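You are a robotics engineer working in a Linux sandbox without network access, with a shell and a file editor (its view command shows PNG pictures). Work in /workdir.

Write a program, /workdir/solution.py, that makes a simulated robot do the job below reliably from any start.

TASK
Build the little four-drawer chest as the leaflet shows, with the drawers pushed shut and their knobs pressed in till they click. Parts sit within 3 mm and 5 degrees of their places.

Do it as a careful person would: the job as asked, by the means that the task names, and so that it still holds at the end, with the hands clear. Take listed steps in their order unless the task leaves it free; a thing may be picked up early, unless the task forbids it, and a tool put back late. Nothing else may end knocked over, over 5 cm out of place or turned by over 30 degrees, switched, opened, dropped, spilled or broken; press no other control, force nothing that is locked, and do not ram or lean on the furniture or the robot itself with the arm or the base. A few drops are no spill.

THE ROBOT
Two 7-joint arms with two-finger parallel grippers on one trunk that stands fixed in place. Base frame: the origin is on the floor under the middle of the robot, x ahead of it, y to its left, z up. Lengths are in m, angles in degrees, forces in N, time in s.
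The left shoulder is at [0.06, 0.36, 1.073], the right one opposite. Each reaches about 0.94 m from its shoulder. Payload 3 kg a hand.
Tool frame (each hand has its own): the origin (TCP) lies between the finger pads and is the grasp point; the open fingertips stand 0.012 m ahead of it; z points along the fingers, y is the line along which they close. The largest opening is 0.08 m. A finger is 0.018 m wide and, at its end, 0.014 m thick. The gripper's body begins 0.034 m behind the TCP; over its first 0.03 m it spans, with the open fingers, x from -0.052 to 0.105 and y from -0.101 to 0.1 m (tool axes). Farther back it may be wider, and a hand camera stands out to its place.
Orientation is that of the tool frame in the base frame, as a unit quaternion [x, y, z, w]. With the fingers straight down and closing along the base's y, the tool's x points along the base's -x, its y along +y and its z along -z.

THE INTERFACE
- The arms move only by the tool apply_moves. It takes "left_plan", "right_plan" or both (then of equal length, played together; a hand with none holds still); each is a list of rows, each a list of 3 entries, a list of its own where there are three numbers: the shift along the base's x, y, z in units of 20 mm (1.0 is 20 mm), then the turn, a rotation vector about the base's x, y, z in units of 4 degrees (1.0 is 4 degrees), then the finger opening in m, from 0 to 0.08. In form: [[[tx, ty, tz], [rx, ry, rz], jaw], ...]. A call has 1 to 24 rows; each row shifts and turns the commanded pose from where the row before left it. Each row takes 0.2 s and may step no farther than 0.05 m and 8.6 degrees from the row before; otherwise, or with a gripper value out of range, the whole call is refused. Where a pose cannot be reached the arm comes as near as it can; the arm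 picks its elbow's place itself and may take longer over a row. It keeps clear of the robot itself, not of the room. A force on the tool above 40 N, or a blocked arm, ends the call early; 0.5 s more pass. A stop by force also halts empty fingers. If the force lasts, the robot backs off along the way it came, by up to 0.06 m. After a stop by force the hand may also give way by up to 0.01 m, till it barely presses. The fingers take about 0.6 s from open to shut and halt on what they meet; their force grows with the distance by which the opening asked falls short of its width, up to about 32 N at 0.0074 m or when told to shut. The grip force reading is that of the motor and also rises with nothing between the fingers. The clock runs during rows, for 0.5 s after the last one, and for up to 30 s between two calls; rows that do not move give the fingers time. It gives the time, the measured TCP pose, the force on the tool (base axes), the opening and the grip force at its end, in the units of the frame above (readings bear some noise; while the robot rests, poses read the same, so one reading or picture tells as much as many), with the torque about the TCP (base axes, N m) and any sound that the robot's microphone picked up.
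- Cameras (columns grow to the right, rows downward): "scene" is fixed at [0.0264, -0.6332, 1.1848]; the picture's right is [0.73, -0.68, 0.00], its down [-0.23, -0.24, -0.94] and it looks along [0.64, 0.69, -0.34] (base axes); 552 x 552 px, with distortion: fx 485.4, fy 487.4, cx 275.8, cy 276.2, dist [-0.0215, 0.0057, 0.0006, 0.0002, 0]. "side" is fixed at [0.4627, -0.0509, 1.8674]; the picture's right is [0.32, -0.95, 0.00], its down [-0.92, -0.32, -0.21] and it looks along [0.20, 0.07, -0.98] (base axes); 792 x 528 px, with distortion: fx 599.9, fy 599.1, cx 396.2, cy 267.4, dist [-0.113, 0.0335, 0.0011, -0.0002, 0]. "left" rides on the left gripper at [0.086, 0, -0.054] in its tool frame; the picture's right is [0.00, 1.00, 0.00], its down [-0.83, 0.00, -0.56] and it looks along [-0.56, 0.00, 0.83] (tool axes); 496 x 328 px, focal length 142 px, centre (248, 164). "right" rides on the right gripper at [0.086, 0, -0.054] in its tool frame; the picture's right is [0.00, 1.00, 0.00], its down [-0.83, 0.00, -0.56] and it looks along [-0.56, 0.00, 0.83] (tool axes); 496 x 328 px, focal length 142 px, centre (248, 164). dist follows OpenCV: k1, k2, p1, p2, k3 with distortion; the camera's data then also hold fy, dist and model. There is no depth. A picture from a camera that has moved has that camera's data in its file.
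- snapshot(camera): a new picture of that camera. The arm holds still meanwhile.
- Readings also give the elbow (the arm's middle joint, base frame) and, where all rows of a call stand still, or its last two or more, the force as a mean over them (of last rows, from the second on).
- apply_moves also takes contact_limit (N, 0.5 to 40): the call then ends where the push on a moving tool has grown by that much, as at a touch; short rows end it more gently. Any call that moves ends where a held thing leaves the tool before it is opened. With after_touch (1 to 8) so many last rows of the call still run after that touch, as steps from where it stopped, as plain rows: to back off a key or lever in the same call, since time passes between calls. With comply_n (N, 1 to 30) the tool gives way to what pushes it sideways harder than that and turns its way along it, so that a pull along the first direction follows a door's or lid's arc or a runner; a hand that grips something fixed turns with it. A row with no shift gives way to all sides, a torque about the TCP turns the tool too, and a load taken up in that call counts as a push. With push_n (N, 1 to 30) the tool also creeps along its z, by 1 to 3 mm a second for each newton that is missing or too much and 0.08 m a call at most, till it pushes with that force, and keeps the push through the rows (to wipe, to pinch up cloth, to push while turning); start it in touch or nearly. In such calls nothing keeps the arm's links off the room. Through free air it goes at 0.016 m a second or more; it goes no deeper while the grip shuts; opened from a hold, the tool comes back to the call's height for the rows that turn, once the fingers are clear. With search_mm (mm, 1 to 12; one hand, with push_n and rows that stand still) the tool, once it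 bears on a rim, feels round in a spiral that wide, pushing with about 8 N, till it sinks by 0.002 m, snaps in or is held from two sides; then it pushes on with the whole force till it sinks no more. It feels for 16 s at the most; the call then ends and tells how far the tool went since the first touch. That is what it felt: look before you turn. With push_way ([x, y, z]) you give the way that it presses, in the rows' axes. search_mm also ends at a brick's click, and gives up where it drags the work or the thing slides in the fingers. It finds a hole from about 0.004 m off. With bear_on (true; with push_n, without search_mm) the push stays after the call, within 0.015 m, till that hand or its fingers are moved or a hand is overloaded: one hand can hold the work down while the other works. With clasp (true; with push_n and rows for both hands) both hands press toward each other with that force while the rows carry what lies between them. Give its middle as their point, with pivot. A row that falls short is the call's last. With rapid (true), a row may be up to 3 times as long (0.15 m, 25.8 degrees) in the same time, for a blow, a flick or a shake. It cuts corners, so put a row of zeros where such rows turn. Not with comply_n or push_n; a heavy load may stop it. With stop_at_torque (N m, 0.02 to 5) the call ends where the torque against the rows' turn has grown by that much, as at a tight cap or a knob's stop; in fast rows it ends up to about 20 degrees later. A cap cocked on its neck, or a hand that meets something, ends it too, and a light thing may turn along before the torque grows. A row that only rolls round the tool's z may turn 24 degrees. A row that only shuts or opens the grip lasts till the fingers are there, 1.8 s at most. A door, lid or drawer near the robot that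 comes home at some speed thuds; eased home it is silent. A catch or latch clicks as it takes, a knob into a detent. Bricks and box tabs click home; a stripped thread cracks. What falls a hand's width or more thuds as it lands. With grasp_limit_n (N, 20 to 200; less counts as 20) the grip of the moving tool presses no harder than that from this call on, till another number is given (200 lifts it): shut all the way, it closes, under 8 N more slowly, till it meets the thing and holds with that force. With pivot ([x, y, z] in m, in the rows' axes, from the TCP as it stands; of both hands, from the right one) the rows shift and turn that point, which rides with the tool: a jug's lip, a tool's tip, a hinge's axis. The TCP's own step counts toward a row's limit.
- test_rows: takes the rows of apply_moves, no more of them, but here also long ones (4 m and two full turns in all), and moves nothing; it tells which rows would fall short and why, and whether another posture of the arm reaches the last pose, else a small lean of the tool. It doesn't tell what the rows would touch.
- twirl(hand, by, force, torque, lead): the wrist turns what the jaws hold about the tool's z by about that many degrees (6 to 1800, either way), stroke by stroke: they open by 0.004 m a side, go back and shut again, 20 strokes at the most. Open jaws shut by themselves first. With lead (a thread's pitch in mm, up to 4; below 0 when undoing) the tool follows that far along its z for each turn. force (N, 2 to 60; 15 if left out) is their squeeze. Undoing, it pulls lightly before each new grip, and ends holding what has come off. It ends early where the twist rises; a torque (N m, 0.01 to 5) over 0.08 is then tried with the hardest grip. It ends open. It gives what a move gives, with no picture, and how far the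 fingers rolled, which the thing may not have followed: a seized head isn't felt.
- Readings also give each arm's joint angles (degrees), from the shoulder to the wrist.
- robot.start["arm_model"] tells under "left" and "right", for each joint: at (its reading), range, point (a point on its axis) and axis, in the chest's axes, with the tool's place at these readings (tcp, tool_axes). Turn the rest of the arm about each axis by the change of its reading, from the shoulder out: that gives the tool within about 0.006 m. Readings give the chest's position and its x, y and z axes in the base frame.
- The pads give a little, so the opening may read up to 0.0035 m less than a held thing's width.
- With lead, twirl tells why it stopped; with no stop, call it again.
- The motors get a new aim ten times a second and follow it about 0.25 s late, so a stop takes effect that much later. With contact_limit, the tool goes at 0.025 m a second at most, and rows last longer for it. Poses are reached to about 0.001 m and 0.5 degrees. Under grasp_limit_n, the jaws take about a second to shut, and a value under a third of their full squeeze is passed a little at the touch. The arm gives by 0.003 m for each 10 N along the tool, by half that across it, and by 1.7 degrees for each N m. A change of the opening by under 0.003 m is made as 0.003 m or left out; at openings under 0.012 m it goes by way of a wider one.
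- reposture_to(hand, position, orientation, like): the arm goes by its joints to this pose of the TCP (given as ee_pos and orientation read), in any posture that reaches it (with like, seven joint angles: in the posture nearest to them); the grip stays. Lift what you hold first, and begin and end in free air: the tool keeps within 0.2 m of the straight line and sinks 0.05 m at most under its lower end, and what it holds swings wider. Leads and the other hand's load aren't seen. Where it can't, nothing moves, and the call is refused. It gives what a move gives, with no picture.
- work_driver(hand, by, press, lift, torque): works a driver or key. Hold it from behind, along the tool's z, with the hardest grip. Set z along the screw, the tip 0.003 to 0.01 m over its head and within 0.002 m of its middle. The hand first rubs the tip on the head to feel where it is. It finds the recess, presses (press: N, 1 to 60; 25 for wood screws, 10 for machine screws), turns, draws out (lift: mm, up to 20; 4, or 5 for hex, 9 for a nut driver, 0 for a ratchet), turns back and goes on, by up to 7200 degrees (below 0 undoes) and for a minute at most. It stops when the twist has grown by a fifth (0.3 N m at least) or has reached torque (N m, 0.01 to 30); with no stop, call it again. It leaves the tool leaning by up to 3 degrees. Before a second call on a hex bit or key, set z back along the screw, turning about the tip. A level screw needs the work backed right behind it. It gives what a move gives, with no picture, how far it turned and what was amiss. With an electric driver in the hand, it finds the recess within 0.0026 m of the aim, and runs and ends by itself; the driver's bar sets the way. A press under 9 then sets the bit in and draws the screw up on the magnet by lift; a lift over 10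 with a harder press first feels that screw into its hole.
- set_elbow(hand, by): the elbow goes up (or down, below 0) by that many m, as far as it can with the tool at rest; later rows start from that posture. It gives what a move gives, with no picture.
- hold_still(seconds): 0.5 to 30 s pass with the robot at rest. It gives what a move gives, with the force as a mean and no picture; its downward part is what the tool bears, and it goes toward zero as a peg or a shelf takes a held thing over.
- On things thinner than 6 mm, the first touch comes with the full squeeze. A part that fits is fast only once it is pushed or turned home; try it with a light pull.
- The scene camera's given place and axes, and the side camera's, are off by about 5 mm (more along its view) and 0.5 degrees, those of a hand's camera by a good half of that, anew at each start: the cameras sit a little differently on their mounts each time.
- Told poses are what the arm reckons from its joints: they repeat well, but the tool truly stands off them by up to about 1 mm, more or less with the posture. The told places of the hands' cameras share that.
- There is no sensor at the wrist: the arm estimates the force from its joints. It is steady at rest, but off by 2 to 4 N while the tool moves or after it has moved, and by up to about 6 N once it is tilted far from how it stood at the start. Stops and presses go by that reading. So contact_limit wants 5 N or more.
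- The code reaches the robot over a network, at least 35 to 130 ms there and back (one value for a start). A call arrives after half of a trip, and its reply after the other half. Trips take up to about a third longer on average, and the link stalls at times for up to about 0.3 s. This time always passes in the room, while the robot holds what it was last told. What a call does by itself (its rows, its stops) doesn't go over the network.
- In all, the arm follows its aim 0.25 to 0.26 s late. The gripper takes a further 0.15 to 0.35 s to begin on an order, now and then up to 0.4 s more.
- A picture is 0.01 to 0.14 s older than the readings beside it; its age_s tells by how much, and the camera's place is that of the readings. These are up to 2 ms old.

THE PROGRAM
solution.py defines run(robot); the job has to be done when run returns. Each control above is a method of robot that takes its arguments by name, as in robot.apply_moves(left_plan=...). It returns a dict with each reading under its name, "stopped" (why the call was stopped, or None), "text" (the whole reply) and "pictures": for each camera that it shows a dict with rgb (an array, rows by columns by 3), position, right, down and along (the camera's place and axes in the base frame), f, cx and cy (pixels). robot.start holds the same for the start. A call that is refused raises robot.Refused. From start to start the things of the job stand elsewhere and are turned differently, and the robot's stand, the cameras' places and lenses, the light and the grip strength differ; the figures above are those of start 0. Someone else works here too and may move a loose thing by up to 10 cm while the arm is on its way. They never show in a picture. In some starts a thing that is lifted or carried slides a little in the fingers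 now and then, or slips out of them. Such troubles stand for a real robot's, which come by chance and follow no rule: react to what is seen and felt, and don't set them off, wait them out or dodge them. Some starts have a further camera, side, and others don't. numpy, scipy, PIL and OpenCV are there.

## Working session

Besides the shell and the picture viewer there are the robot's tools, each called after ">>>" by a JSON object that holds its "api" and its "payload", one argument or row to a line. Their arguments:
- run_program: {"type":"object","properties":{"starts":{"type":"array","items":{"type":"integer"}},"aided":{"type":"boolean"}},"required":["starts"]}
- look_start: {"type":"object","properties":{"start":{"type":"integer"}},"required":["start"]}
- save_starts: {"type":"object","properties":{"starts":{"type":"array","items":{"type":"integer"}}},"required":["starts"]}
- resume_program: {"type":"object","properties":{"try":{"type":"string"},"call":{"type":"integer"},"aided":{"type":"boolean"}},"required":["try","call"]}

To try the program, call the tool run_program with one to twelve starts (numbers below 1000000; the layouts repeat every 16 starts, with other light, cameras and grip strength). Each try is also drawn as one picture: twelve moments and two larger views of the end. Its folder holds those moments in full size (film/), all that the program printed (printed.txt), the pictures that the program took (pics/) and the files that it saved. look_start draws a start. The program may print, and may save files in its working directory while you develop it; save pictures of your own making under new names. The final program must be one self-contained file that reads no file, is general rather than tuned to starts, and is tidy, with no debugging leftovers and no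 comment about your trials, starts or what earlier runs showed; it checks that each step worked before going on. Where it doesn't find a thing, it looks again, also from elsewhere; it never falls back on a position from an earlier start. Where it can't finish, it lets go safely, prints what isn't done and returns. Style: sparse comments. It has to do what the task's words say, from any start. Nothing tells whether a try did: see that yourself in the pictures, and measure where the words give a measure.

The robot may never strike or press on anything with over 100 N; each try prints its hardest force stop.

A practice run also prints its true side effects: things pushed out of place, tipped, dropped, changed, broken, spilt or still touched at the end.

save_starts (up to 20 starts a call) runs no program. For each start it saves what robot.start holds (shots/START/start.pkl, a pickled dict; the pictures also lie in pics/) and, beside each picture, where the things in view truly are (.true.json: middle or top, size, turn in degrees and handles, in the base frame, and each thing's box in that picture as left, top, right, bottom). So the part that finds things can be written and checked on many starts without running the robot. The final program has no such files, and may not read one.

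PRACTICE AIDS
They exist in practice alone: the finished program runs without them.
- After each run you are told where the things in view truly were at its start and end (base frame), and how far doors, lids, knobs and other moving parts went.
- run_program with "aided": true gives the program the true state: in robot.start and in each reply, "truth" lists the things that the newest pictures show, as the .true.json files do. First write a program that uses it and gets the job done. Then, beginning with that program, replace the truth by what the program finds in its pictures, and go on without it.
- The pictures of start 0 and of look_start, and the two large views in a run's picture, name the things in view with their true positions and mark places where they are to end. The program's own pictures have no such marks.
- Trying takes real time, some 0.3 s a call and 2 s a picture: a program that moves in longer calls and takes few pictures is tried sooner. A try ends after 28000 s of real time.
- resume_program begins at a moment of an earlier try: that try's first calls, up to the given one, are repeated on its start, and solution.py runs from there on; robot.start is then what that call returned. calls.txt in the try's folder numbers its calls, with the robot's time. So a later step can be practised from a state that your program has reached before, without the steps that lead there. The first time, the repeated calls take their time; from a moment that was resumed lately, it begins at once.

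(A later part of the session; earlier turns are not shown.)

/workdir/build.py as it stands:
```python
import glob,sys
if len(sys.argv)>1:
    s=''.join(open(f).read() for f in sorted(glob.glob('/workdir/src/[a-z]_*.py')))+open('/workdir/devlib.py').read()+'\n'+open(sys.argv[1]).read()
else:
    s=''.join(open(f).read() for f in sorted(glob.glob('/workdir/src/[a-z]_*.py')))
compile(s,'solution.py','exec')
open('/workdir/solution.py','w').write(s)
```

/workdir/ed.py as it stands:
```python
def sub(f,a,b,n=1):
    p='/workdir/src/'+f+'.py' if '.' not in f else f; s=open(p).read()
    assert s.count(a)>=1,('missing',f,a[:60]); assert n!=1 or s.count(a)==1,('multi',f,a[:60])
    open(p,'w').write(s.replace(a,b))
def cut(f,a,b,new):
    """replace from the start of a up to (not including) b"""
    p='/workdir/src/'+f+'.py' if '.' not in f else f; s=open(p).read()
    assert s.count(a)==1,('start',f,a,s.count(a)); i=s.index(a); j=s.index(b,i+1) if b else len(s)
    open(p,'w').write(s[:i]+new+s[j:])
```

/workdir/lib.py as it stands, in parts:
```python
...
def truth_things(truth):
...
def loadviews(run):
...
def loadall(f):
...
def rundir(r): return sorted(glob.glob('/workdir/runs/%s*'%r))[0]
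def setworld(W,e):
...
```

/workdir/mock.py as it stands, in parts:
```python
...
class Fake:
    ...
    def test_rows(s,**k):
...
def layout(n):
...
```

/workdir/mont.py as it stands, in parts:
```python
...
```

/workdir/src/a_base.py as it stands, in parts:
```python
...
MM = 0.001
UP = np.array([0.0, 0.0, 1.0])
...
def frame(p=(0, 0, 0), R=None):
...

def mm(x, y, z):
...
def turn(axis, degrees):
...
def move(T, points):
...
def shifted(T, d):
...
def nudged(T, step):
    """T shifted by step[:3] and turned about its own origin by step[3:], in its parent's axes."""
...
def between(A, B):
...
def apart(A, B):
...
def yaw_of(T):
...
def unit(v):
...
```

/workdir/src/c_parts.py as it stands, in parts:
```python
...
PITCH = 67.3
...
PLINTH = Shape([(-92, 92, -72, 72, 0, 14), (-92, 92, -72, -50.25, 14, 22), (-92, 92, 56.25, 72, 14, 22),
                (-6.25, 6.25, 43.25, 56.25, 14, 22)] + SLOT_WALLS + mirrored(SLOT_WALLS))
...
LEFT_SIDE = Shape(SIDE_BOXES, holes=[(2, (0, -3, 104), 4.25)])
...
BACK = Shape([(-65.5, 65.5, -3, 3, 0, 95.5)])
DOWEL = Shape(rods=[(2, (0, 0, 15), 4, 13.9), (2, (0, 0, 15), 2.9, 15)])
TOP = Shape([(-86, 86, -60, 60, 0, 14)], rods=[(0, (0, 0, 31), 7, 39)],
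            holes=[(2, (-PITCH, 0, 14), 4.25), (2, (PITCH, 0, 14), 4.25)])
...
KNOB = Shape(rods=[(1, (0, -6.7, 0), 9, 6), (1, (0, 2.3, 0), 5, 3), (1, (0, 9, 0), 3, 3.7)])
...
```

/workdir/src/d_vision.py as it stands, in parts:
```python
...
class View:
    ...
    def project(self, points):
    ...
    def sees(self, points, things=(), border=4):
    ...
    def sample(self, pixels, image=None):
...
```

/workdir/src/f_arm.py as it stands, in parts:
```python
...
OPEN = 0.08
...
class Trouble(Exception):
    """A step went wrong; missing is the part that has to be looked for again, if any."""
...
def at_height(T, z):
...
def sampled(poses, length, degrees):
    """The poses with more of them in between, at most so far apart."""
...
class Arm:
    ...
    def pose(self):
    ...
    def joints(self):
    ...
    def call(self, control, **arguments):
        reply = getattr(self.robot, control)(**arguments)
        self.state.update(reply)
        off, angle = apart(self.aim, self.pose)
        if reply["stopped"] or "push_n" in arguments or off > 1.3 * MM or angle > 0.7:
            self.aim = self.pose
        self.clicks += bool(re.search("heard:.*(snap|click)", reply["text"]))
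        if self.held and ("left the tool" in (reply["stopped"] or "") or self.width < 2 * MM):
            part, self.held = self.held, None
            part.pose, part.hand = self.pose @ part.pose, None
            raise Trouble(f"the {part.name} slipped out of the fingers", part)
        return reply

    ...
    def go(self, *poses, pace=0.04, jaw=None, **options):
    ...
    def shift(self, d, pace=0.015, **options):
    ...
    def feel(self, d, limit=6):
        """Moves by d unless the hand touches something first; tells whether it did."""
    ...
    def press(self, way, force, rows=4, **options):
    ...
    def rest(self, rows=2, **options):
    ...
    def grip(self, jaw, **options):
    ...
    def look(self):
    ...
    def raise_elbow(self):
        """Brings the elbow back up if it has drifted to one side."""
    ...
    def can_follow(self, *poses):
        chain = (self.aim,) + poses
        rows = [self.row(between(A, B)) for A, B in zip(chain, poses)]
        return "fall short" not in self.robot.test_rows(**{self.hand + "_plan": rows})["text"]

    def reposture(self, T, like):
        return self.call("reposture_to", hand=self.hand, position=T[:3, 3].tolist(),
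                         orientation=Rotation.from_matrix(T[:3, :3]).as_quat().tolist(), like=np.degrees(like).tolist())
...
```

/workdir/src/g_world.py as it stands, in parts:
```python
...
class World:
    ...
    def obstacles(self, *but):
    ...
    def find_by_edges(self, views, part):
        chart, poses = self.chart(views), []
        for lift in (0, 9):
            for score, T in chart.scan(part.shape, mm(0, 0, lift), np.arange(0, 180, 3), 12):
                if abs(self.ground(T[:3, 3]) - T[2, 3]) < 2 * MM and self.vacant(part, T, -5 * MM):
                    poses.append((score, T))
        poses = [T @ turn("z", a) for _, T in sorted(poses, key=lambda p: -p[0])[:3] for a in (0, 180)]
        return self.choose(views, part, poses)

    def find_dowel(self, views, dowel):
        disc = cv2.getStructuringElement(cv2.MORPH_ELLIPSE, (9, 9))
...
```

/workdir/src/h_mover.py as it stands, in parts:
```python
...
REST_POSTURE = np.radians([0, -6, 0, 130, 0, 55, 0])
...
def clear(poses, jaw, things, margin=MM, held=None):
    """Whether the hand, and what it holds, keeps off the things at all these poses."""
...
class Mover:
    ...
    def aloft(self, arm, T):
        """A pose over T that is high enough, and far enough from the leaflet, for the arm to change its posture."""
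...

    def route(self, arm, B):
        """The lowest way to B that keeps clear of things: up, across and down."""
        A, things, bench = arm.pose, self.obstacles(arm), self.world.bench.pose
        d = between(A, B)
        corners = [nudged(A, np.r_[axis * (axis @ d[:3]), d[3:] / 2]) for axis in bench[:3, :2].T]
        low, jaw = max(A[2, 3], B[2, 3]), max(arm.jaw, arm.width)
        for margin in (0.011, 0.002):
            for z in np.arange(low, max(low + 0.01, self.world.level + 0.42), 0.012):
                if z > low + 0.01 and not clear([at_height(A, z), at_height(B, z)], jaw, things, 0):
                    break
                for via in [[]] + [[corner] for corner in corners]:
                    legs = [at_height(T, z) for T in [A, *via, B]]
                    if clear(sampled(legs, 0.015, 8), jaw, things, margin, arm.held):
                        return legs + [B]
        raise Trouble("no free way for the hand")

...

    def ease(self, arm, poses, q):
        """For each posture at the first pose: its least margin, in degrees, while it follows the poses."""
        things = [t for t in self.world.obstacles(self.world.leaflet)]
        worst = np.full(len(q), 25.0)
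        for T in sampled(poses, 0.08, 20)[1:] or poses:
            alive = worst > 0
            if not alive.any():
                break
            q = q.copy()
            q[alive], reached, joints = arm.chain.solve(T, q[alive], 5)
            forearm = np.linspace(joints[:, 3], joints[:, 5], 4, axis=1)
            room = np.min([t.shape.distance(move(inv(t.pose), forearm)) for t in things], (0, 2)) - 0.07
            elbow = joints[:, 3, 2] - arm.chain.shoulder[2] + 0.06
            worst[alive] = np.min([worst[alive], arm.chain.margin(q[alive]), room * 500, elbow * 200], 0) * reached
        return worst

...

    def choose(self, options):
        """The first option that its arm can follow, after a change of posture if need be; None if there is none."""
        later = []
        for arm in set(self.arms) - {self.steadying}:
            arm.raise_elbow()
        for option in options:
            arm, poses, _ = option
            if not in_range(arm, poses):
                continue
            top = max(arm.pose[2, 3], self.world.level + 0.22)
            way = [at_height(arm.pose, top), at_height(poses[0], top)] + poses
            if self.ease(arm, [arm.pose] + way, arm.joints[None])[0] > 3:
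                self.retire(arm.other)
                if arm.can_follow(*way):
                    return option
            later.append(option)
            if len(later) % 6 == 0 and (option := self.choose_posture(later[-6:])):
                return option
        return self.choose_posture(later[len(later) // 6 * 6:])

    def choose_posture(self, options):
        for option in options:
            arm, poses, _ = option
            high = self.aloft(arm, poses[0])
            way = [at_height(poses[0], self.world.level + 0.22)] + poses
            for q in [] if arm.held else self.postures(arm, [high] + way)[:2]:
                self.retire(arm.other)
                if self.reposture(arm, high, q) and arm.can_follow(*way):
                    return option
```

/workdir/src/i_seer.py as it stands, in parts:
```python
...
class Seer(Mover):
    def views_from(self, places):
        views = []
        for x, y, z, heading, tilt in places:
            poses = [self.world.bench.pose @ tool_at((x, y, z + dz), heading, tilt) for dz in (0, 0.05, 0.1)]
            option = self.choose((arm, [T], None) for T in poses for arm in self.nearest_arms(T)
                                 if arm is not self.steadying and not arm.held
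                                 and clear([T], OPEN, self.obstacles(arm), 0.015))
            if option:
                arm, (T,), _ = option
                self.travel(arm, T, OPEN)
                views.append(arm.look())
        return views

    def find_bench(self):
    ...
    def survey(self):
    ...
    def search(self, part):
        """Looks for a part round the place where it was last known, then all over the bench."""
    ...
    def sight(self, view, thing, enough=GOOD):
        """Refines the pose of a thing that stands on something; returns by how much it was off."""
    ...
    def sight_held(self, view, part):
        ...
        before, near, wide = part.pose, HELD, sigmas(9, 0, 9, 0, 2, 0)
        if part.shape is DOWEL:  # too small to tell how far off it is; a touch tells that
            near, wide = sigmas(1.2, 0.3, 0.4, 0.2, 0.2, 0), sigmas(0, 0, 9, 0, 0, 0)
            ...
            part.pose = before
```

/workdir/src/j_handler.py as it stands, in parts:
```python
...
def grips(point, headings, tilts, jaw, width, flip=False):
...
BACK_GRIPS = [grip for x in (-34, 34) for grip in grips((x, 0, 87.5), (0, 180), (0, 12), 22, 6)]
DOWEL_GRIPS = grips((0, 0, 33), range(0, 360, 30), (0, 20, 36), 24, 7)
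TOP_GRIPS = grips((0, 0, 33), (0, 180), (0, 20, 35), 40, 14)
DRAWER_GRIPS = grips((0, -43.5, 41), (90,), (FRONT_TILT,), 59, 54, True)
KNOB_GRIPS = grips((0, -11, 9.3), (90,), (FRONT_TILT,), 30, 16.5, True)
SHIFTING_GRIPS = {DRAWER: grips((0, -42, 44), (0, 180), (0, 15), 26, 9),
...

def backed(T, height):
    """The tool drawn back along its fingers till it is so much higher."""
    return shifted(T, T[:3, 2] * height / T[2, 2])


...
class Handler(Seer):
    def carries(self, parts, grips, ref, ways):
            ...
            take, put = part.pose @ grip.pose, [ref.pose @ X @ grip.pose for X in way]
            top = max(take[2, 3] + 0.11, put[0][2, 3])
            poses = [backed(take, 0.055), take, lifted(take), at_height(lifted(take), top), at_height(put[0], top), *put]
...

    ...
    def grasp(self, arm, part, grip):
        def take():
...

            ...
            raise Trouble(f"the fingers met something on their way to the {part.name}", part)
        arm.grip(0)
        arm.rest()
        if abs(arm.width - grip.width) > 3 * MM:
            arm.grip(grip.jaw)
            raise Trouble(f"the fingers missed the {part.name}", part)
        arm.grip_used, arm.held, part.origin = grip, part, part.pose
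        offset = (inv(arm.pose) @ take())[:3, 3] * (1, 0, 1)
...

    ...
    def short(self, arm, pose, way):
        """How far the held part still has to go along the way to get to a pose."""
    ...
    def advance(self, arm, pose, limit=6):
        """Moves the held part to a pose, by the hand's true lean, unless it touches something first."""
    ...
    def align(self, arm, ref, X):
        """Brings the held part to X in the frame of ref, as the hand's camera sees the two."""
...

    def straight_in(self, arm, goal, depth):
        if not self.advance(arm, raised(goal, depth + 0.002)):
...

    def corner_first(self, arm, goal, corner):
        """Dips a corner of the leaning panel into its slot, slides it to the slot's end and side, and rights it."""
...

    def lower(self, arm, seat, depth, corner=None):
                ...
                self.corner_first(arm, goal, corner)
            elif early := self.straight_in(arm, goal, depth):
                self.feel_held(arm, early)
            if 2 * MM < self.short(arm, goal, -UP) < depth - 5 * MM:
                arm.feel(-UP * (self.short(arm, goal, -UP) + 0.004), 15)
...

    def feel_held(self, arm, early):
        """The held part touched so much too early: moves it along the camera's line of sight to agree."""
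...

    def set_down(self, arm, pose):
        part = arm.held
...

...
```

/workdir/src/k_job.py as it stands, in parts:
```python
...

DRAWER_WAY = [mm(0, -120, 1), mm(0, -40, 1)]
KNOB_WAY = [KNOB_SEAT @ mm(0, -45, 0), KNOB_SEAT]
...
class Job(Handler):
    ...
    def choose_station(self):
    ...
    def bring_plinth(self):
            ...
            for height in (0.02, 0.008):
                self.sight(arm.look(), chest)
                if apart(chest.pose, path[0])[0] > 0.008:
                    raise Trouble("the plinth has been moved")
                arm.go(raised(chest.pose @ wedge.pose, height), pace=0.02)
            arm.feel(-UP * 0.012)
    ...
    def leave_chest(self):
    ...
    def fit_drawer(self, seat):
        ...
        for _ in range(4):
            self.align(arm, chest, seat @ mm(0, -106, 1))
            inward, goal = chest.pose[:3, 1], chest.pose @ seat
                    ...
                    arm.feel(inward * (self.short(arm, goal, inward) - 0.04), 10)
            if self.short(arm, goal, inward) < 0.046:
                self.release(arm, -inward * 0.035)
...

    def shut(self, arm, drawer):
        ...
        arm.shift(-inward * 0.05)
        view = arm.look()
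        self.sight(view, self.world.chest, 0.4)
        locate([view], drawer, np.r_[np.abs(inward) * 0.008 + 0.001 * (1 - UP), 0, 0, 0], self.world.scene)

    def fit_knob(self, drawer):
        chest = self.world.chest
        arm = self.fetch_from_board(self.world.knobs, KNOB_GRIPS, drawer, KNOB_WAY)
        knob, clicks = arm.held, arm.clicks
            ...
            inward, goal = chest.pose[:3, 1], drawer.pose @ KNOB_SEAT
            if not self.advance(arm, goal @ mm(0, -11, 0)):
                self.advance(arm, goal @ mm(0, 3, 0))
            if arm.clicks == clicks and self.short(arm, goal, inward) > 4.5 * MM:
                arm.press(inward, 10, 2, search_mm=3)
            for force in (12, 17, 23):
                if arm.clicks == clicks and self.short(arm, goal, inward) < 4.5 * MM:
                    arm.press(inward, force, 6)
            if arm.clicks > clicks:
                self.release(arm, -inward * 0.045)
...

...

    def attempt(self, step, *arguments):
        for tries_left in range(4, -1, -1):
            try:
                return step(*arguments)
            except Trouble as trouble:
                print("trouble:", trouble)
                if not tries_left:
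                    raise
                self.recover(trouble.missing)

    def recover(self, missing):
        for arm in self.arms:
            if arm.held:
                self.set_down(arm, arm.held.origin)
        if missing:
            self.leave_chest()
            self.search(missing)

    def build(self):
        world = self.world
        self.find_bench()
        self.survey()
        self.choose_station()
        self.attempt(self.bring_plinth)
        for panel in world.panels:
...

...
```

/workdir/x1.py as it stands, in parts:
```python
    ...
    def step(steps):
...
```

```bash
cd /workdir && python3 - <<'E'
from lib import *
from tab2 import truth
import mock
for n in range(16):
    L=mock.layout(n); Rb=turn('z',45 if n==1 else 0)
    s='%2d '%n
    for nm,sh in (('pl',PLINTH),('top',TOP),('dow',DOWEL),('back',BACK),('L',LEFT_SIDE)):
        s+=nm+' '+' '.join('(%.0f %.0f z%.0f y%.0f)'%(*( (Rb@t.pose)[:3,3]*1000-[0,0,740]),yaw_of(Rb@t.pose)) if sh is not DOWEL else '(%.0f %.0f z%.0f)'%(*((Rb@t.pose)[:3,3]*1000-[0,0,740]),) for t in L.get(sh,[]))+' '
    k=[(Rb@t.pose)[:2,3]*1000 for t in L[KNOB]]; s+='knobs %s..%s'%(np.round(max(k,key=lambda p:p[1])),np.round(min(k,key=lambda p:p[1])))
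    print(s)
E
```

```text
 0 pl (708 43 z0 y106) top (830 371 z9 y32) dow (738 230 z9) (643 185 z9) back (641 218 z9 y-2) L (637 424 z9 y-92) knobs [ 656. -120.]..[ 656. -339.]
 1 pl (756 127 z0 y163) top (803 441 z9 y-95) dow (697 328 z9) (578 84 z0) back (641 310 z9 y-5) L (647 516 z9 y-95) knobs [656. -20.]..[ 656. -239.]
 2 pl (829 30 z0 y175) top (815 331 z9 y74) dow (656 157 z0) (676 130 z0) back (650 210 z9 y0) L (638 415 z9 y-90) knobs [ 656. -120.]..[ 656. -339.]
 3 pl (875 51 z0 y-179) top (833 362 z9 y88) dow (785 235 z9) (724 146 z0) back (700 210 z9 y0) L (688 415 z9 y-90) knobs [ 706. -120.]..[ 706. -339.]
 4 pl (758 -7 z0 y84) top (796 301 z9 y-89) dow (642 33 z0) (752 129 z9) back (648 154 z9 y1) L (634 359 z9 y-89) knobs [ 656. -170.]..[ 656. -389.]
 5 pl (808 84 z0 y84) top (824 400 z9 y60) dow (626 100 z0) (638 125 z0) back (632 252 z9 y-2) L (627 458 z9 y-92) knobs [656. -70.]..[ 656. -289.]
 6 pl (777 35 z0 y-88) top (824 368 z9 y-4) dow (822 157 z0) (741 236 z9) back (650 210 z9 y0) L (638 415 z9 y-90) knobs [ 651. -123.]..[ 657. -342.]
 7 pl (825 44 z0 y-88) top (872 327 z9 y174) dow (774 160 z0) (686 199 z9) back (692 220 z9 y0) L (680 425 z9 y-90) knobs [ 706. -120.]..[ 706. -339.]
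 8 pl (821 41 z0 y-98) top (843 350 z9 y-11) dow (771 176 z9) (691 69 z0) back (689 210 z9 y3) L (666 414 z9 y-87) knobs [ 692. -121.]..[ 695. -340.]
 9 pl (828 5 z0 y176) top (864 335 z9 y-64) dow (790 194 z9) (697 24 z0) back (704 208 z9 y-1) L (695 413 z9 y-91) knobs [ 706. -120.]..[ 706. -339.]
10 pl (716 89 z0 y-8) top (823 345 z9 y-179) dow (628 207 z0) (733 267 z9) back (650 260 z9 y0) L (638 465 z9 y-90) knobs [656. -70.]..[ 656. -289.]
11 pl (853 9 z0 y9) top (851 328 z9 y109) dow (721 98 z0) back (693 207 z9 y2) L (673 412 z9 y-88) knobs [ 706. -120.]..[ 706. -339.]
12 pl (754 -84 z0 y-177) top (830 247 z9 y11) dow (838 51 z0) back (650 110 z9 y0) L (638 315 z9 y-90) knobs [ 656. -220.]..[ 656. -439.]
13 pl (859 53 z0 y-10) top (849 362 z9 y-90) dow (698 45 z0) (694 76 z0) back (700 216 z9 y0) L (687 421 z9 y-90) knobs [ 708. -117.]..[ 705. -336.]
14 pl (761 -18 z0 y-100) top (781 306 z9 y89) dow (633 95 z0) (661 107 z0) back (644 169 z9 y1) L (630 374 z9 y-89) knobs [ 656. -170.]..[ 656. -389.]
15 pl (837 -5 z0 y-89) top (835 314 z9 y-91) dow (685 -6 z0) (683 49 z0) back (682 172 z9 y-1) L (674 377 z9 y-91) knobs [ 681. -187.]..[ 707. -404.]
```

```bash
cd /workdir && python3 tv.py 025 392 464 | cut -c1-130 | head -60; echo ...; python3 tv.py 025 596 700 all | cut -c1-150 | head -40
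```

```text
392.0 r n8 {cl: 6} [737.6 -193.6 788.2] r[-179.8 -46.9 0] F[-0.9 -0.3 0.1] w589 
#H v64 drawer m0.49 off [0.1 0.6 0.7] r[-0.2 -0 -0.3] T[0.1 -0.1 2.4]
#S v64 plinth m0.69 [684.2 64.2 738.4] r[-89.9] T[-0.2 0.8 1.6]
#H v65 drawer m0.57 off [0.1 0.6 1] r[-0.3 -0 -0.5] T[0.3 -0 1.7]
#S v65 plinth m0.63 [684.6 64.2 738.2] r[-90] T[-0.6 0.8 1.8]
408.7 r n3 {cl: 6} [540.9 97.3 801] r[179.7 -47.3 0.9] F[-1.7 -1 -0.8] w538 
411.7 r n12 {cl: 6} [597.2 97.8 800.9] r[-179.9 -47.1 0.6] F[-1.4 1.3 0.4] w538 
417.2 r n1 [565 97.8 786.2] r[179.8 -47.2 -0.2] F[-0.9 0 -0.4] w000 
420.4 r n12 {cl: 7} [620.6 97.7 786.3] r[179.9 -47.2 -0.1] F[-2.1 -0.8 0.3] w000 TOUCH12
#S v66 plinth m0.56 [684.6 63.9 738] r[-89.7] T[-0.6 1.1 2]
# # fit_drawer
424.0 r n19 [570.1 97.6 902] r[179.9 -47 -0.1] F[-0.6 -0.5 -1.8] w000 right hand out of reach, approached as far as the arm can: r
426.2 r repos n0 {hand: right} [642.2 -314.8 1058.3] r[-179.9 -46.9 -0.2] F[-1.4 -0.3 -1.5] w000 
#S v67 drawer m0.75 [781.3 -266.6 747.7] r[-89.9] T[0.7 -0.4 1.6]
#S v68 drawer m0.73 [781.2 -266.6 747.4] r[-89.8] T[0.8 -0.4 1.8]
434.5 r n8 {cl: 6} [737.6 -267.3 788.5] r[-179.8 -46.8 0] F[0.2 -0.7 -0.2] w589 
#H v69 drawer m0.75 off [-0.4 1.2 -0.1] r[0.2 -0.2 0] T[0.5 -0.2 1.8]
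#S v69 plinth m0.64 [685.4 63.7 738.2] r[-89.7] T[-0.4 0.3 1.8]
#H v70 drawer m0.71 off [-0.4 1.4 0.1] r[0.4 -0.2 -0] T[0.2 -0.2 2.1]
#S v70 plinth m0.64 [684.8 63.8 738.3] r[-89.8] T[0.2 0.2 1.7]
449.7 r n2 {cl: 6} [540.7 28.1 802.1] r[-179.8 -46.9 0] F[-0.5 -0.2 -1.5] w538 
452.6 r n12 {cl: 6} [596.9 29.1 802.4] r[-179.7 -46.9 0.3] F[-1.5 2.5 -0.8] w538 
458.2 r n1 [565.4 28.6 785.7] r[179.9 -46.9 -0.1] F[-0.7 0.7 -2] w000 
461.4 r n12 {cl: 7} [621.2 29 785.8] r[179.8 -46.8 0.1] F[-0.2 0.9 -1] w000 TOUCH12
#S v71 plinth m0.59 [684.9 63.9 738.3] r[-89.7] T[0.1 0.1 1.7]
# # fit_drawer
...
598.0 r n16 [573.4 29.4 893.9] r[179.9 -46.9 0.3] F[-0.7 0.1 -1.3] w000 right hand out of reach, approached as far as the arm can: row 3 (row 3: the a
600.0 r repos n0 {hand: right} [585.3 -241.7 1058.9] r[-179.8 -46.8 -0.1] F[-0.5 0.6 -1.8] w000 
603.5 r n15 [586.2 -120.6 821.7] r[179.7 -47.2 0.8] F[-0.8 -1 0.1] w301 
#S v87 knob m0.73 [655.8 -120.6 756.8] r[-89.9] T[0.2 0.6 1.2]
605.5 r n6 [622.1 -120.6 787.6] r[179.7 -47.3 0.1] F[-1.9 0.6 -0.5] w301 
#S v88 knob m0.70 [655.4 -121.4 756.8] r[-90.1] T[0.6 1.4 1.2]
607.6 r n7 {cl: 6} [644.4 -121.5 766.5] r[179.6 -47.2 0.3] F[-0.8 0.8 0.2] w301 
608.7 r n1 [644.1 -121.3 766] r[179.7 -47.2 0.1] F[-0.6 0.7 -0.4] w221 
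609.7 r n2 [644.2 -121.3 766] r[179.7 -47.2 0.1] F[-0.6 0.6 -0.4] w221 
610.8 r n1 [644.4 -121.3 766.2] r[-179.9 -46.9 -0.2] F[-0.5 0.2 -0.1] w301 
# TROUBLE the fingers missed the knob
612.4 l n5 [728.5 63.9 907.3] r[180 -0.2 0.1] F[1.7 -1 -1.3] w000 
614.8 r n11 [645 -121.4 1050.8] r[-179.9 -47 -0.2] F[-1.1 0.5 -0.3] w301 right hand out of reach, approached as far as the arm can: row 9 (row 9: the 
615.5 r n1 [645.1 -121.3 1050.6] r[-179.9 -47 -0.2] F[-1 0.5 -0.3] w301 right hand out of reach, approached as far as the arm can: row 1 (row 1: the a
618.4 r repos n0 {hand: right} [409.9 -361.2 1088.5] r[-179.9 -0.1 179.7] F[1.3 -1.3 0.7] w301 
621.7 l n24 [727.1 -113 907.3] r[176.9 4.7 57.1] F[1.7 -0.1 0.1] w800 left hand out of reach, approached as far as the arm can: row 10 (row 10: the ar
# TROUBLE the left hand did not get to its place
622.8 l n12 [726.2 -112.1 931.3] r[176.9 4.8 56.9] F[2.7 -1.2 1.2] w800 left hand out of reach, approached as far as the arm can: row 2 (row 2: the ar
627.0 l repos n0 {hand: left} [409.8 359.2 1088.6] r[180 0.2 179.4] F[2 -1.4 -1.6] w800 
```

```bash
cd /workdir && grep -h "out of reach" runs/025*/trace.txt | sed 's/F\[.*w0\.[0-9]* //' | cut -c1-330; grep -n "reposture" runs/025*/calls.txt | head -3 | cut -c1-300; ls runs/025*
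```

```text
52.6 l set_e n0 {'hand': 'left', 'by': 0.25} [ 409.8  358.2 1090.9] r[-179.9    0.   179.7] left hand out of reach, approached as far as the arm can: row 1 @e[-6, 43, 137] q[19, -38, -17, 150, -11, 68, 10]
96.3 l set_e n0 {'hand': 'left', 'by': 0.25} [709.2  42.4 898.8] r[-179.9   10.1  179.8] left hand out of reach, approached as far as the arm can: row 1 @e[27, 21, 127] q[42, 39, -17, 93, 9, 41, 22]
133.4 l set_e n0 {'hand': 'left', 'by': 0.25} [675.8  64.7 817.6] r[179.9  29.7 -90.1] left hand out of reach, approached as far as the arm can: row 1 @e[27, 13, 118] q[58, 59, -37, 77, 6, 67, 119]
424.0 r apply n19  [570.1  97.6 902. ] r[179.9 -47.   -0.1] right hand out of reach, approached as far as the arm can: row 4 (row 4: the arm would meet the other arm; short by 0.011 m and 0.0 degrees) @e[26, -24, 130] q[23, 32, 24, 109, -92, 41, -63]
464.7 r set_e n0 {'hand': 'right', 'by': 0.25} [571.4  29.1 786.2] r[180.  -46.8   0. ] right hand out of reach, approached as far as the arm can: row 1 @e[29, -23, 126] q[23, 40, 17, 112, -112, 37, -44]
466.2 r apply n18  [571.7  28.9 893.7] r[179.8 -46.8   0.1] right hand out of reach, approached as far as the arm can: row 4 (row 4: the arm would meet the other arm; short by 0.019 m and 0.0 degrees) @e[24, -26, 132] q[21, 26, 19, 118, -99, 34, -57]
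507.5 r set_e n0 {'hand': 'right', 'by': 0.25} [571.6  96.9 837.7] r[179.8 -47.1  -0. ] right hand out of reach, approached as far as the arm can: row 1 @e[28, -22, 127] q[24, 40, 24, 106, -100, 42, -56]
554.9 r set_e n0 {'hand': 'right', 'by': 0.25} [ 409.2 -360.2 1088.8] r[179.9   0.1 179.7] right hand out of reach, approached as far as the arm can: row 1 @e[-6, -29, 137] q[-20, -39, 18, 150, 12, 67, -10]
598.0 r apply n16  [573.4  29.4 893.9] r[179.9 -46.9   0.3] right hand out of reach, approached as far as the arm can: row 3 (row 3: the arm would meet the other arm; short by 0.042 m and 0.0 degrees) @e[24, -26, 132] q[22, 26, 19, 118, -99, 33, -57]
614.8 r apply n11  [ 645.  -121.4 1050.8] r[-179.9  -47.    -0.2] right hand out of reach, approached as far as the arm can: row 9 (row 9: the arm would meet the other arm; short by 0.008 m and 0.0 degrees) @e[17, -33, 138] q[13, 6, 7, 125, -76, 15, -91]
615.5 r apply n1  [ 645.1 -121.3 1050.6] r[-179.9  -47.    -0.2] right hand out of reach, approached as far as the arm can: row 1 (row 1: the arm would meet the other arm; short by 0.008 m and 0.0 degrees) @e[17, -33, 138] q[13, 6, 7, 125, -76, 15, -91]
621.7 l apply n24  [ 727.1 -113.   907.3] r[176.9   4.7  57.1] left hand out of reach, approached as far as the arm can: row 10 (row 10: the arm is stretched; short by 0.004 m and 1.0 degrees) @e[33, 18, 109] q[33, 73, 3, 27, 2, 78, -89]
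622.8 l apply n12  [ 726.2 -112.1  931.3] r[176.9   4.8  56.9] left hand out of reach, approached as far as the arm can: row 2 (row 2: the arm is stretched; short by 0.024 m and 0.0 degrees) @e[33, 18, 109] q[33, 72, 3, 25, 2, 80, -89]
85:85 140.1 s reposture_to
255:255 384.2 s reposture_to
283:283 426.2 s reposture_to
calls.txt
events.pkl
film
film.png
pics
printed.txt
solution.py
trace.txt
troubles.pkl
views.pkl
```

```bash
cd /workdir && grep -l "left the tool" runs/*/printed.txt runs/*/trace.txt 2>/dev/null; for f in $(grep -l "left the tool" runs/*/trace.txt); do echo == $f; grep -B4 -A2 "left the tool" $f | sed 's/  */ /g' | cut -c1-190; done | head -60
```

```text
runs/015_start7/trace.txt
== runs/015_start7/trace.txt
459.0 r apply n2 [ 790.3 -267.4 786.3] r[179.9 -47.2 0.8] F[-0.1 0.3 -1.1] w0.0600 
460.6 r apply n1 [ 790.4 -267.2 786.4] r[179.9 -47.2 0.8] F[-0.1 0.3 -1.2] w0.0540 
461.6 r apply n2 [ 790.4 -267.2 786.4] r[179.9 -47.2 0.8] F[-0.1 0.3 -1.2] w0.0540 
462.9 r apply n4 [ 790.2 -268. 796.1] r[180. -47.1 0.6] F[ 0.1 0. -2.6] w0.0540 
464.5 r apply n5 [ 790.1 -267.3 849.2] r[-179.7 -46.7 0.5] F[ 0.7 0.4 -1.7] w0.0000 stopped in row 5 (right hand): the held thing left the tool; the commanded pose is now the measured one
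465.5 r apply n2 [ 790.2 -267.3 849.1] r[-179.9 -46.7 0.6] F[ 0.5 0.7 -1.8] w0.0000 
```

```bash
cd /workdir && for r in 009 010 011 012 013 014 015 016 017; do echo "== $r"; ls runs/${r}_start7 | tr '\n' ' '; echo; grep -i -n "w 0.0 \|w 0.000\|left the" runs/${r}_start7/printed.txt | cut -c1-220 | head -5; done; sed -n '/^464.5/,$p' runs/015_start7/trace.txt | sed 's/  */ /g' | cut -c1-120 | head -12
```

```text
== 009
calls.txt film film.png pics printed.txt solution.py state.pkl 
23:down [692.7  43.1 875. ] r[-179.3    2.2 -177.8] F [-0.2  0.8  3.2] M [-0.05  0.2  -0.03] w 0.0 stops so far: 6, the hardest at 56 N | stopped in row 2 (left hand): the force on the tool changed by as much as was aske
25:search [696.6  43.8 870.4] r[-179.4    1.6 -177.4] F [-4.7 -0.7  9.5] M [0.   0.3  0.01] w 0.0 the left tool went since the first touch: [0.0039, 0.0008, -0.0048] | stops so far: 6, the hardest at 56 N
27:push [696.7  42.  870.3] r[-179.4    1.6 -177.4] F [-7.9 -0.4 19.4] M [0.15 0.35 0.06] w 0.0 stops so far: 6, the hardest at 56 N
== 010
calls.txt film film.png pics printed.txt solution.py 
31:gripped [701.6 196.  831.6] r[-173.9    3.3  179.1] F [-0.5  0.4  3.4] M [-0.45 -0.08  0.03] w 0.0 
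33:lifted [700.  195.9 962.8] r[-174.2    3.3  179.1] F [-1.4 -0.3 -1.3] M [-0.08 -0.04 -0.07] w 0.0 stops so far: 11, the hardest at 63 N
35:over [711.1 -26.9 962.4] r[-174.3    3.1  179.1] F [-1.5  1.1  0.9] M [-0.18  0.    0.02] w 0.0 stops so far: 11, the hardest at 63 N
== 011
calls.txt film film.png pics printed.txt solution.py 
16:touch [697.2 -20.6 886.4] r[179.8   0.2  89.8] F [-1.7  0.6 -0.2] M [-0.06 -0.27 -0.09] w 0.0 stops so far: 6, the hardest at 56 N | stopped in row 4 (left hand): the force on the tool changed by as much as was asked;
17:press [698.1 -23.8 885.7] r[179.1   0.7  89.7] F [-7.9  1.7 29.5] M [ 0.05  0.08 -0.02] w 0.0 stops so far: 6, the hardest at 56 N
21:gripped [865.3 323.  818.6] r[180.    0.2 173.2] F [-0.5 -1.  -0.5] M [ 0.14 -0.03 -0.11] w 0.0 
23:lifted [863.3 322.9 949.5] r[-179.9    0.6  173.1] F [-1.5  1.1 -0.1] M [-0.15 -0.14 -0.01] w 0.0 stops so far: 6, the hardest at 56 N
25:over [691.1  55.9 967.9] r[179.3   1.3  89.5] F [ 0.7  0.4 -0.9] M [-0.1   0.15 -0.1 ] w 0.0 stops so far: 6, the hardest at 56 N
== 012
calls.txt film film.png pics printed.txt solution.py 
6:lifted [872.8 326.2 912.6] r[180.   20.1 173.4] F [ 0.2  0.3 -0.4] M [-0.11  0.02 -0.14] w 0.0 stops so far: 6, the hardest at 56 N
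8:over [693.5  46.4 927.8] r[-179.9   19.4   91.7] F [-0.8  0.  -0.6] M [ 0.01 -0.05  0.03] w 0.0 stops so far: 6, the hardest at 56 N
== 013
calls.txt film film.png log.pkl pics printed.txt solution.py trace.txt 
== 014
calls.txt film film.png pics printed.txt solution.py trace.txt 
== 015
calls.txt film film.png pics printed.txt solution.py trace.txt 
== 016
calls.txt film film.png pics printed.txt solution.py 
== 017
calls.txt film film.png pics printed.txt solution.py trace.txt 
464.5 r apply n5 [ 790.1 -267.3 849.2] r[-179.7 -46.7 0.5] F[ 0.7 0.4 -1.7] w0.0000 stopped in row 5 (right hand): the h
465.5 r apply n2 [ 790.2 -267.3 849.1] r[-179.9 -46.7 0.6] F[ 0.5 0.7 -1.8] w0.0000 
```

View /workdir/runs/009_start7/film.png

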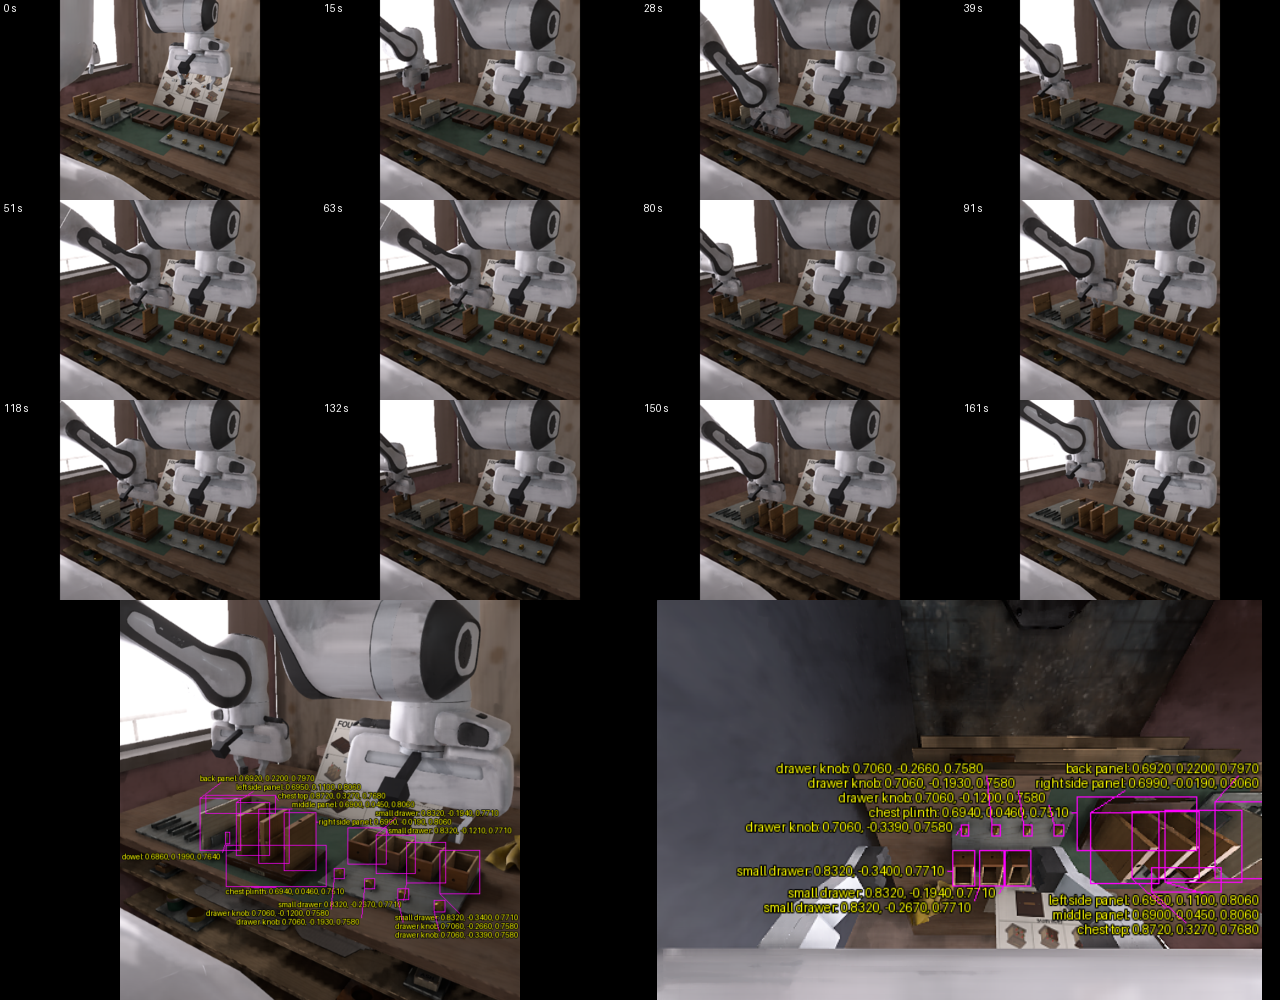

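```bash
cd /workdir && cat > /tmp/e.py <<'E'
import sys; sys.path.insert(0,'/workdir')
from ed import *
# ---- routes
cut('h_mover','    def route(self, arm, B):','    def ease(self','''    def routes(self, arm, B):
        """Ways to B that keep clear of things: up, across and down, as low as may be."""
        A, things, jaw = arm.pose, self.obstacles(arm), max(arm.jaw, arm.width)
        d, high = between(A, B), max(A[2, 3], B[2, 3])
        vias = [[]] + [[nudged(A, np.r_[axis * (axis @ d[:3]), d[3:] / 2])] for axis in self.world.bench.pose[:3, :2].T]
        for margin, low in itertools.product((0.011, 0.002), [high] + [A[2, 3]] * int(d[2] > 0.03)):
            for z in np.arange(low, max(low + 0.01, self.world.level + 0.42), 0.012):
                if z > low + 0.01 and not clear([at_height(A, z), at_height(B, z)], jaw, things, 0):
                    break
                found = False
                for via in vias:
                    legs = [at_height(T, z) for T in [A, *via, B]]
                    if clear(sampled(legs + [B] * int(z < B[2, 3]), 0.015, 8), jaw, things, margin, arm.held):
                        found = True
                        yield legs + [B]
                if found:
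                    break

    def route(self, arm, B):
        return next((way for way in itertools.islice(self.routes(arm, B), 6) if arm.can_follow(*way)), None)

    def try_travel(self, arm, T, jaw=None):
        way = self.route(arm, T)
        if way:
            arm.go(*way, pace=0.03 if arm.held else 0.045, jaw=jaw)
        off, angle = apart(arm.pose, T)
        return off < 0.006 and angle < 3

    def travel(self, arm, T):
        if not self.try_travel(arm, T):
            raise Trouble(f"the {arm.hand} hand did not get to its place")

    def retire(self, arm):
        home = self.home(arm)
        if arm is not self.steadying and apart(arm.pose, home)[0] > 0.03:
            arm.raise_elbow()
            if not self.try_travel(arm, home) and not arm.held:
                self.reposture(arm, home, REST_POSTURE)

    def reposture(self, arm, T, like):
        here, home = arm.pose, self.home(arm)[:3, 3]
        starts = [self.aloft(arm, here), frame(home, here[:3, :3]), frame((home + here[:3, 3]) / 2 + 0.07 * UP, here[:3, :3])]
        try:
            return any(self.try_travel(arm, start) for start in starts) and bool(arm.reposture(T, like))
        except Trouble:
            return False

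''')
cut('h_mover','            top = max(arm.pose[2, 3], self.world.level + 0.22)','            later.append','''            top = max(arm.pose[2, 3], self.world.level + 0.18)
            way = [arm.pose, at_height(arm.pose, top), at_height(poses[0], top)] + poses
            if self.ease(arm, way, arm.joints[None])[0] > 3:
                self.retire(arm.other)
                if self.can_do(arm, poses):
                    return option
''')
sub('h_mover','''    def choose(self, options):''','''    def can_do(self, arm, poses):
        way = self.route(arm, poses[0])
        return way is not None and arm.can_follow(*way, *poses[1:])

    def choose(self, options):''')
sub('h_mover','if self.reposture(arm, high, q) and arm.can_follow(*way):','if self.reposture(arm, high, q) and self.can_do(arm, poses):')
sub('h_mover','things = [t for t in self.world.obstacles(self.world.leaflet)]','things = self.world.obstacles(self.world.leaflet)')
sub('f_arm','''        reply = getattr(self.robot, control)(**arguments)
''','''        try:
            reply = getattr(self.robot, control)(**arguments)
        except self.robot.Refused as refusal:
            self.aim = self.pose
            raise Trouble(f"the robot refused a move: {refusal}")
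''')
sub('f_arm','''        return "fall short" not in self.robot.test_rows(**{self.hand + "_plan": rows})["text"]''','''        try:
            return "fall short" not in self.robot.test_rows(**{self.hand + "_plan": rows})["text"]
        except self.robot.Refused:
            return False''')
sub('i_seer','''            if option:
                arm, (T,), _ = option
                self.travel(arm, T, OPEN)
                views.append(arm.look())
''','''            if option:
                arm, (T,), _ = option
                self.try_travel(arm, T, OPEN)
                views.append(arm.look())
''')
# ---- plinth flip
sub('g_world','''        return self.choose(views, part, poses)

''','''        if self.choose(views, part, poses) and part.shape is PLINTH and self.slot_contrast(views) < 0:
            self.choose(views, part, [part.pose @ turn("z", 180)])
        return part.pose is not None

    def slot_contrast(self, views):
        """The plinth's slots are darker than its face, so this is below 0 if it is taken the wrong way round."""
        spots = np.array([(x + dx, y + dy, 22) for x, y in ((0, -46.7), (-PITCH, 53.2), (PITCH, 53.2))
                          for dx in (-3, 0, 3) for dy in (-1, 0, 1)]) * MM
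        slots, faces = (move(self.chest.pose, spots * (a, a, 1)) for a in (1, -1))
        total = count = 0
        for view in views:
            dark, light = (np.log(view.sample(view.project(p)[None]).mean(2)[0].clip(0) + 5) for p in (slots, faces))
            weight = view.sees(slots + MM * UP, self.scene) * view.sees(faces + MM * UP, self.scene)
            weight = weight / apart(view.camera, self.chest.pose)[0] ** 4
            total, count = total + weight @ (light - dark), count + weight.sum()
        return total / (count + 1e-6)

''')
# ---- handler
sub('j_handler','DOWEL_GRIPS = grips((0, 0, 33)','DOWEL_GRIPS = grips((0, 0, 31)')
sub('j_handler','KNOB_GRIPS = grips((0, -11, 9.3)','KNOB_GRIPS = grips((0, -11, 11)')
sub('j_handler','top = max(take[2, 3] + 0.11, put[0][2, 3])','top = max(take[2, 3] + part.shape.high[2] + 0.03, put[0][2, 3])')
sub('j_handler','''        arm.grip(0)
        arm.rest()
        if abs(arm.width - grip.width) > 3 * MM:
            arm.grip(grip.jaw)
            raise Trouble(f"the fingers missed the {part.name}", part)
''','''        for tries_left in (1, 0):
            arm.grip(0)
            arm.rest()
            excess = arm.width - grip.width
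            if abs(excess) < 3 * MM:
                break
            arm.grip(grip.jaw)
            if excess < 0 or not tries_left:
                raise Trouble(f"the fingers missed the {part.name}", part)
            arm.shift(UP * 1.5 * MM)  # they may have shut on its holder
''')
cut('j_handler','    def straight_in(self','    def corner_first','''    def enter(self, arm, goal, way, depth):
        """Gets the held part into an opening that begins so far before the goal; feels for it if need be."""
        aside, start = arm.pose[:3, 1], depth + 0.003
        across, inside = unit(np.cross(aside, way)), depth - min(0.007, 0.4 * depth)
        for a, b in PECKS:
            offset = (a * across + b * aside) * MM
            if not self.advance(arm, shifted(goal, offset - way * start)):
                self.advance(arm, shifted(goal, offset - way * max(depth - 0.022, -0.004)))
            if self.short(arm, goal, way) > inside:
                arm.press(way, 9, 3)
            if self.short(arm, goal, way) < inside:
                arm.held.pose = shifted(arm.held.pose, -offset @ arm.pose[:3, :3])
                return True
            start = self.short(arm, goal, way) + 0.003
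            arm.shift(-way * 0.004)
        self.advance(arm, shifted(goal, -way * inside))
        arm.press(way, 9, 2, search_mm=3)
        return self.short(arm, goal, way) < inside

''')
sub('j_handler','''            elif early := self.straight_in(arm, goal, depth):
                self.feel_held(arm, early)
''','''            else:
                self.enter(arm, goal, -UP, depth)
''')
cut('j_handler','    def feel_held(self','    def set_down','')
sub('j_handler','''

def backed(T''','''# Offsets in mm at which a held part feels for its opening: along the finger pads, and across them.
PECKS = [(0, 0), (1.6, 0), (-1.6, 0), (0, 1.3), (0, -1.3), (3.2, 0), (-3.2, 0)]


def backed(T''')
sub('i_seer','  # too small to tell how far off it is; a touch tells that','  # too small for the picture to tell how far off it is')
# ---- job
sub('k_job','DRAWER_WAY = [mm(0, -120, 1), mm(0, -40, 1)]','DRAWER_WAY = [mm(0, -128, 6), mm(0, -106, 0.75), mm(0, -40, 0.75)]')
cut('k_job','            self.align(arm, chest, seat @ mm(0, -106, 1))','            if self.short(arm, goal, inward) < 0.046','''            self.align(arm, chest, seat @ DRAWER_WAY[1])
            inward, goal = chest.pose[:3, 1], chest.pose @ seat @ mm(0, 0, 0.75)
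            if self.enter(arm, goal, inward, 0.093):
                arm.feel(inward * (self.short(arm, goal, inward) - 0.04), 10)
''')
sub('k_job','''            if not self.advance(arm, goal @ mm(0, -11, 0)):
                self.advance(arm, goal @ mm(0, 3, 0))
            if arm.clicks == clicks and self.short(arm, goal, inward) > 4.5 * MM:
                arm.press(inward, 10, 2, search_mm=3)
            for force in (12, 17, 23):
                if arm.clicks == clicks and self.short(arm, goal, inward) < 4.5 * MM:
                    arm.press(inward, force, 6)
''','''            for force in (12, 17, 23) if self.enter(arm, goal, inward, 0.0072) else ():
                if arm.clicks == clicks:
                    arm.press(inward, force, 6)
''')
sub('k_job','''                self.sight(arm.look(), chest)
                if apart(chest.pose, path[0])[0] > 0.008:
                    raise Trouble("the plinth has been moved")
''','''                view = arm.look()
                self.sight(view, chest)
                if self.world.slot_contrast([view]) < -0.05:
                    chest.pose = chest.pose @ turn("z", 180)
                if np.any(np.greater(apart(chest.pose, path[0]), (0.008, 6))):
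                    raise Trouble("the plinth is not as it was")
''')
cut('k_job','    def attempt(self','    def build(self)','''    def attempt(self, step, *arguments):
        lost = []
        for tries_left in range(6, -1, -1):
            try:
                self.recover(lost)
                return step(*arguments)
            except Trouble as trouble:
                print("trouble:", trouble)
                if not tries_left:
                    raise
                lost += [trouble.missing] * (trouble.missing not in lost + [None])

    def recover(self, lost):
        for arm in self.arms:
            if arm.held:
                self.set_down(arm, arm.held.origin)
        while lost:
            self.leave_chest()
            self.search(lost[-1])
            lost.pop()

''')
sub('k_job','''        self.find_bench()
        self.survey()
        self.choose_station()
''','''        self.find_bench()
        self.attempt(self.survey)
        self.choose_station()
''')
E
python3 /tmp/e.py && cat > w4.py <<'E'
from lib import *
import sys
for r in sys.argv[1:]:
    r=rundir(r); V,eyes=loadviews(r)
    E=loadall(r+'/events.pkl')[0]; n=E['n']
    for h in eyes: eyes[h].pose=[v for v in V if v.eye.hand==h][-1].then
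    W=setworld(World(),E); c=W.chest; T=[t for t in truth_things(E['truth']) if t.shape is PLINTH][0].pose; T=at_height(T,c.pose[2,3])
    for vs in (V[4:15],V[n:n+1],V[n+1:n+2]):
        o=[]
        for a in (0,180): W.choose(vs,c,[T@turn('z',a)],enough=0); o.append((round(c.match,2),round(W.slot_contrast(vs),2)))
        print(o,end=' ')
    print()
E
python3 w4.py 023 024 025
```

```text
[(0.75, np.float64(1.81)), (0.7, np.float64(-1.79))] [(0.57, np.float64(1.36)), (0.53, np.float64(-1.37))] [(0.57, np.float64(1.18)), (0.54, np.float64(-1.15))] 
[(0.69, np.float64(1.9)), (0.67, np.float64(-1.91))] [(0.58, np.float64(1.9)), (0.41, np.float64(-1.96))] [(0.51, np.float64(2.06)), (0.4, np.float64(-2.19))] 
[(0.72, np.float64(1.93)), (0.74, np.float64(-1.93))] [(0.6, np.float64(1.36)), (0.48, np.float64(-1.37))] [(0.48, np.float64(0.95)), (0.41, np.float64(-0.92))] 
```

```bash
cd /workdir && python3 build.py x0.py
```

```text
(no output)
```

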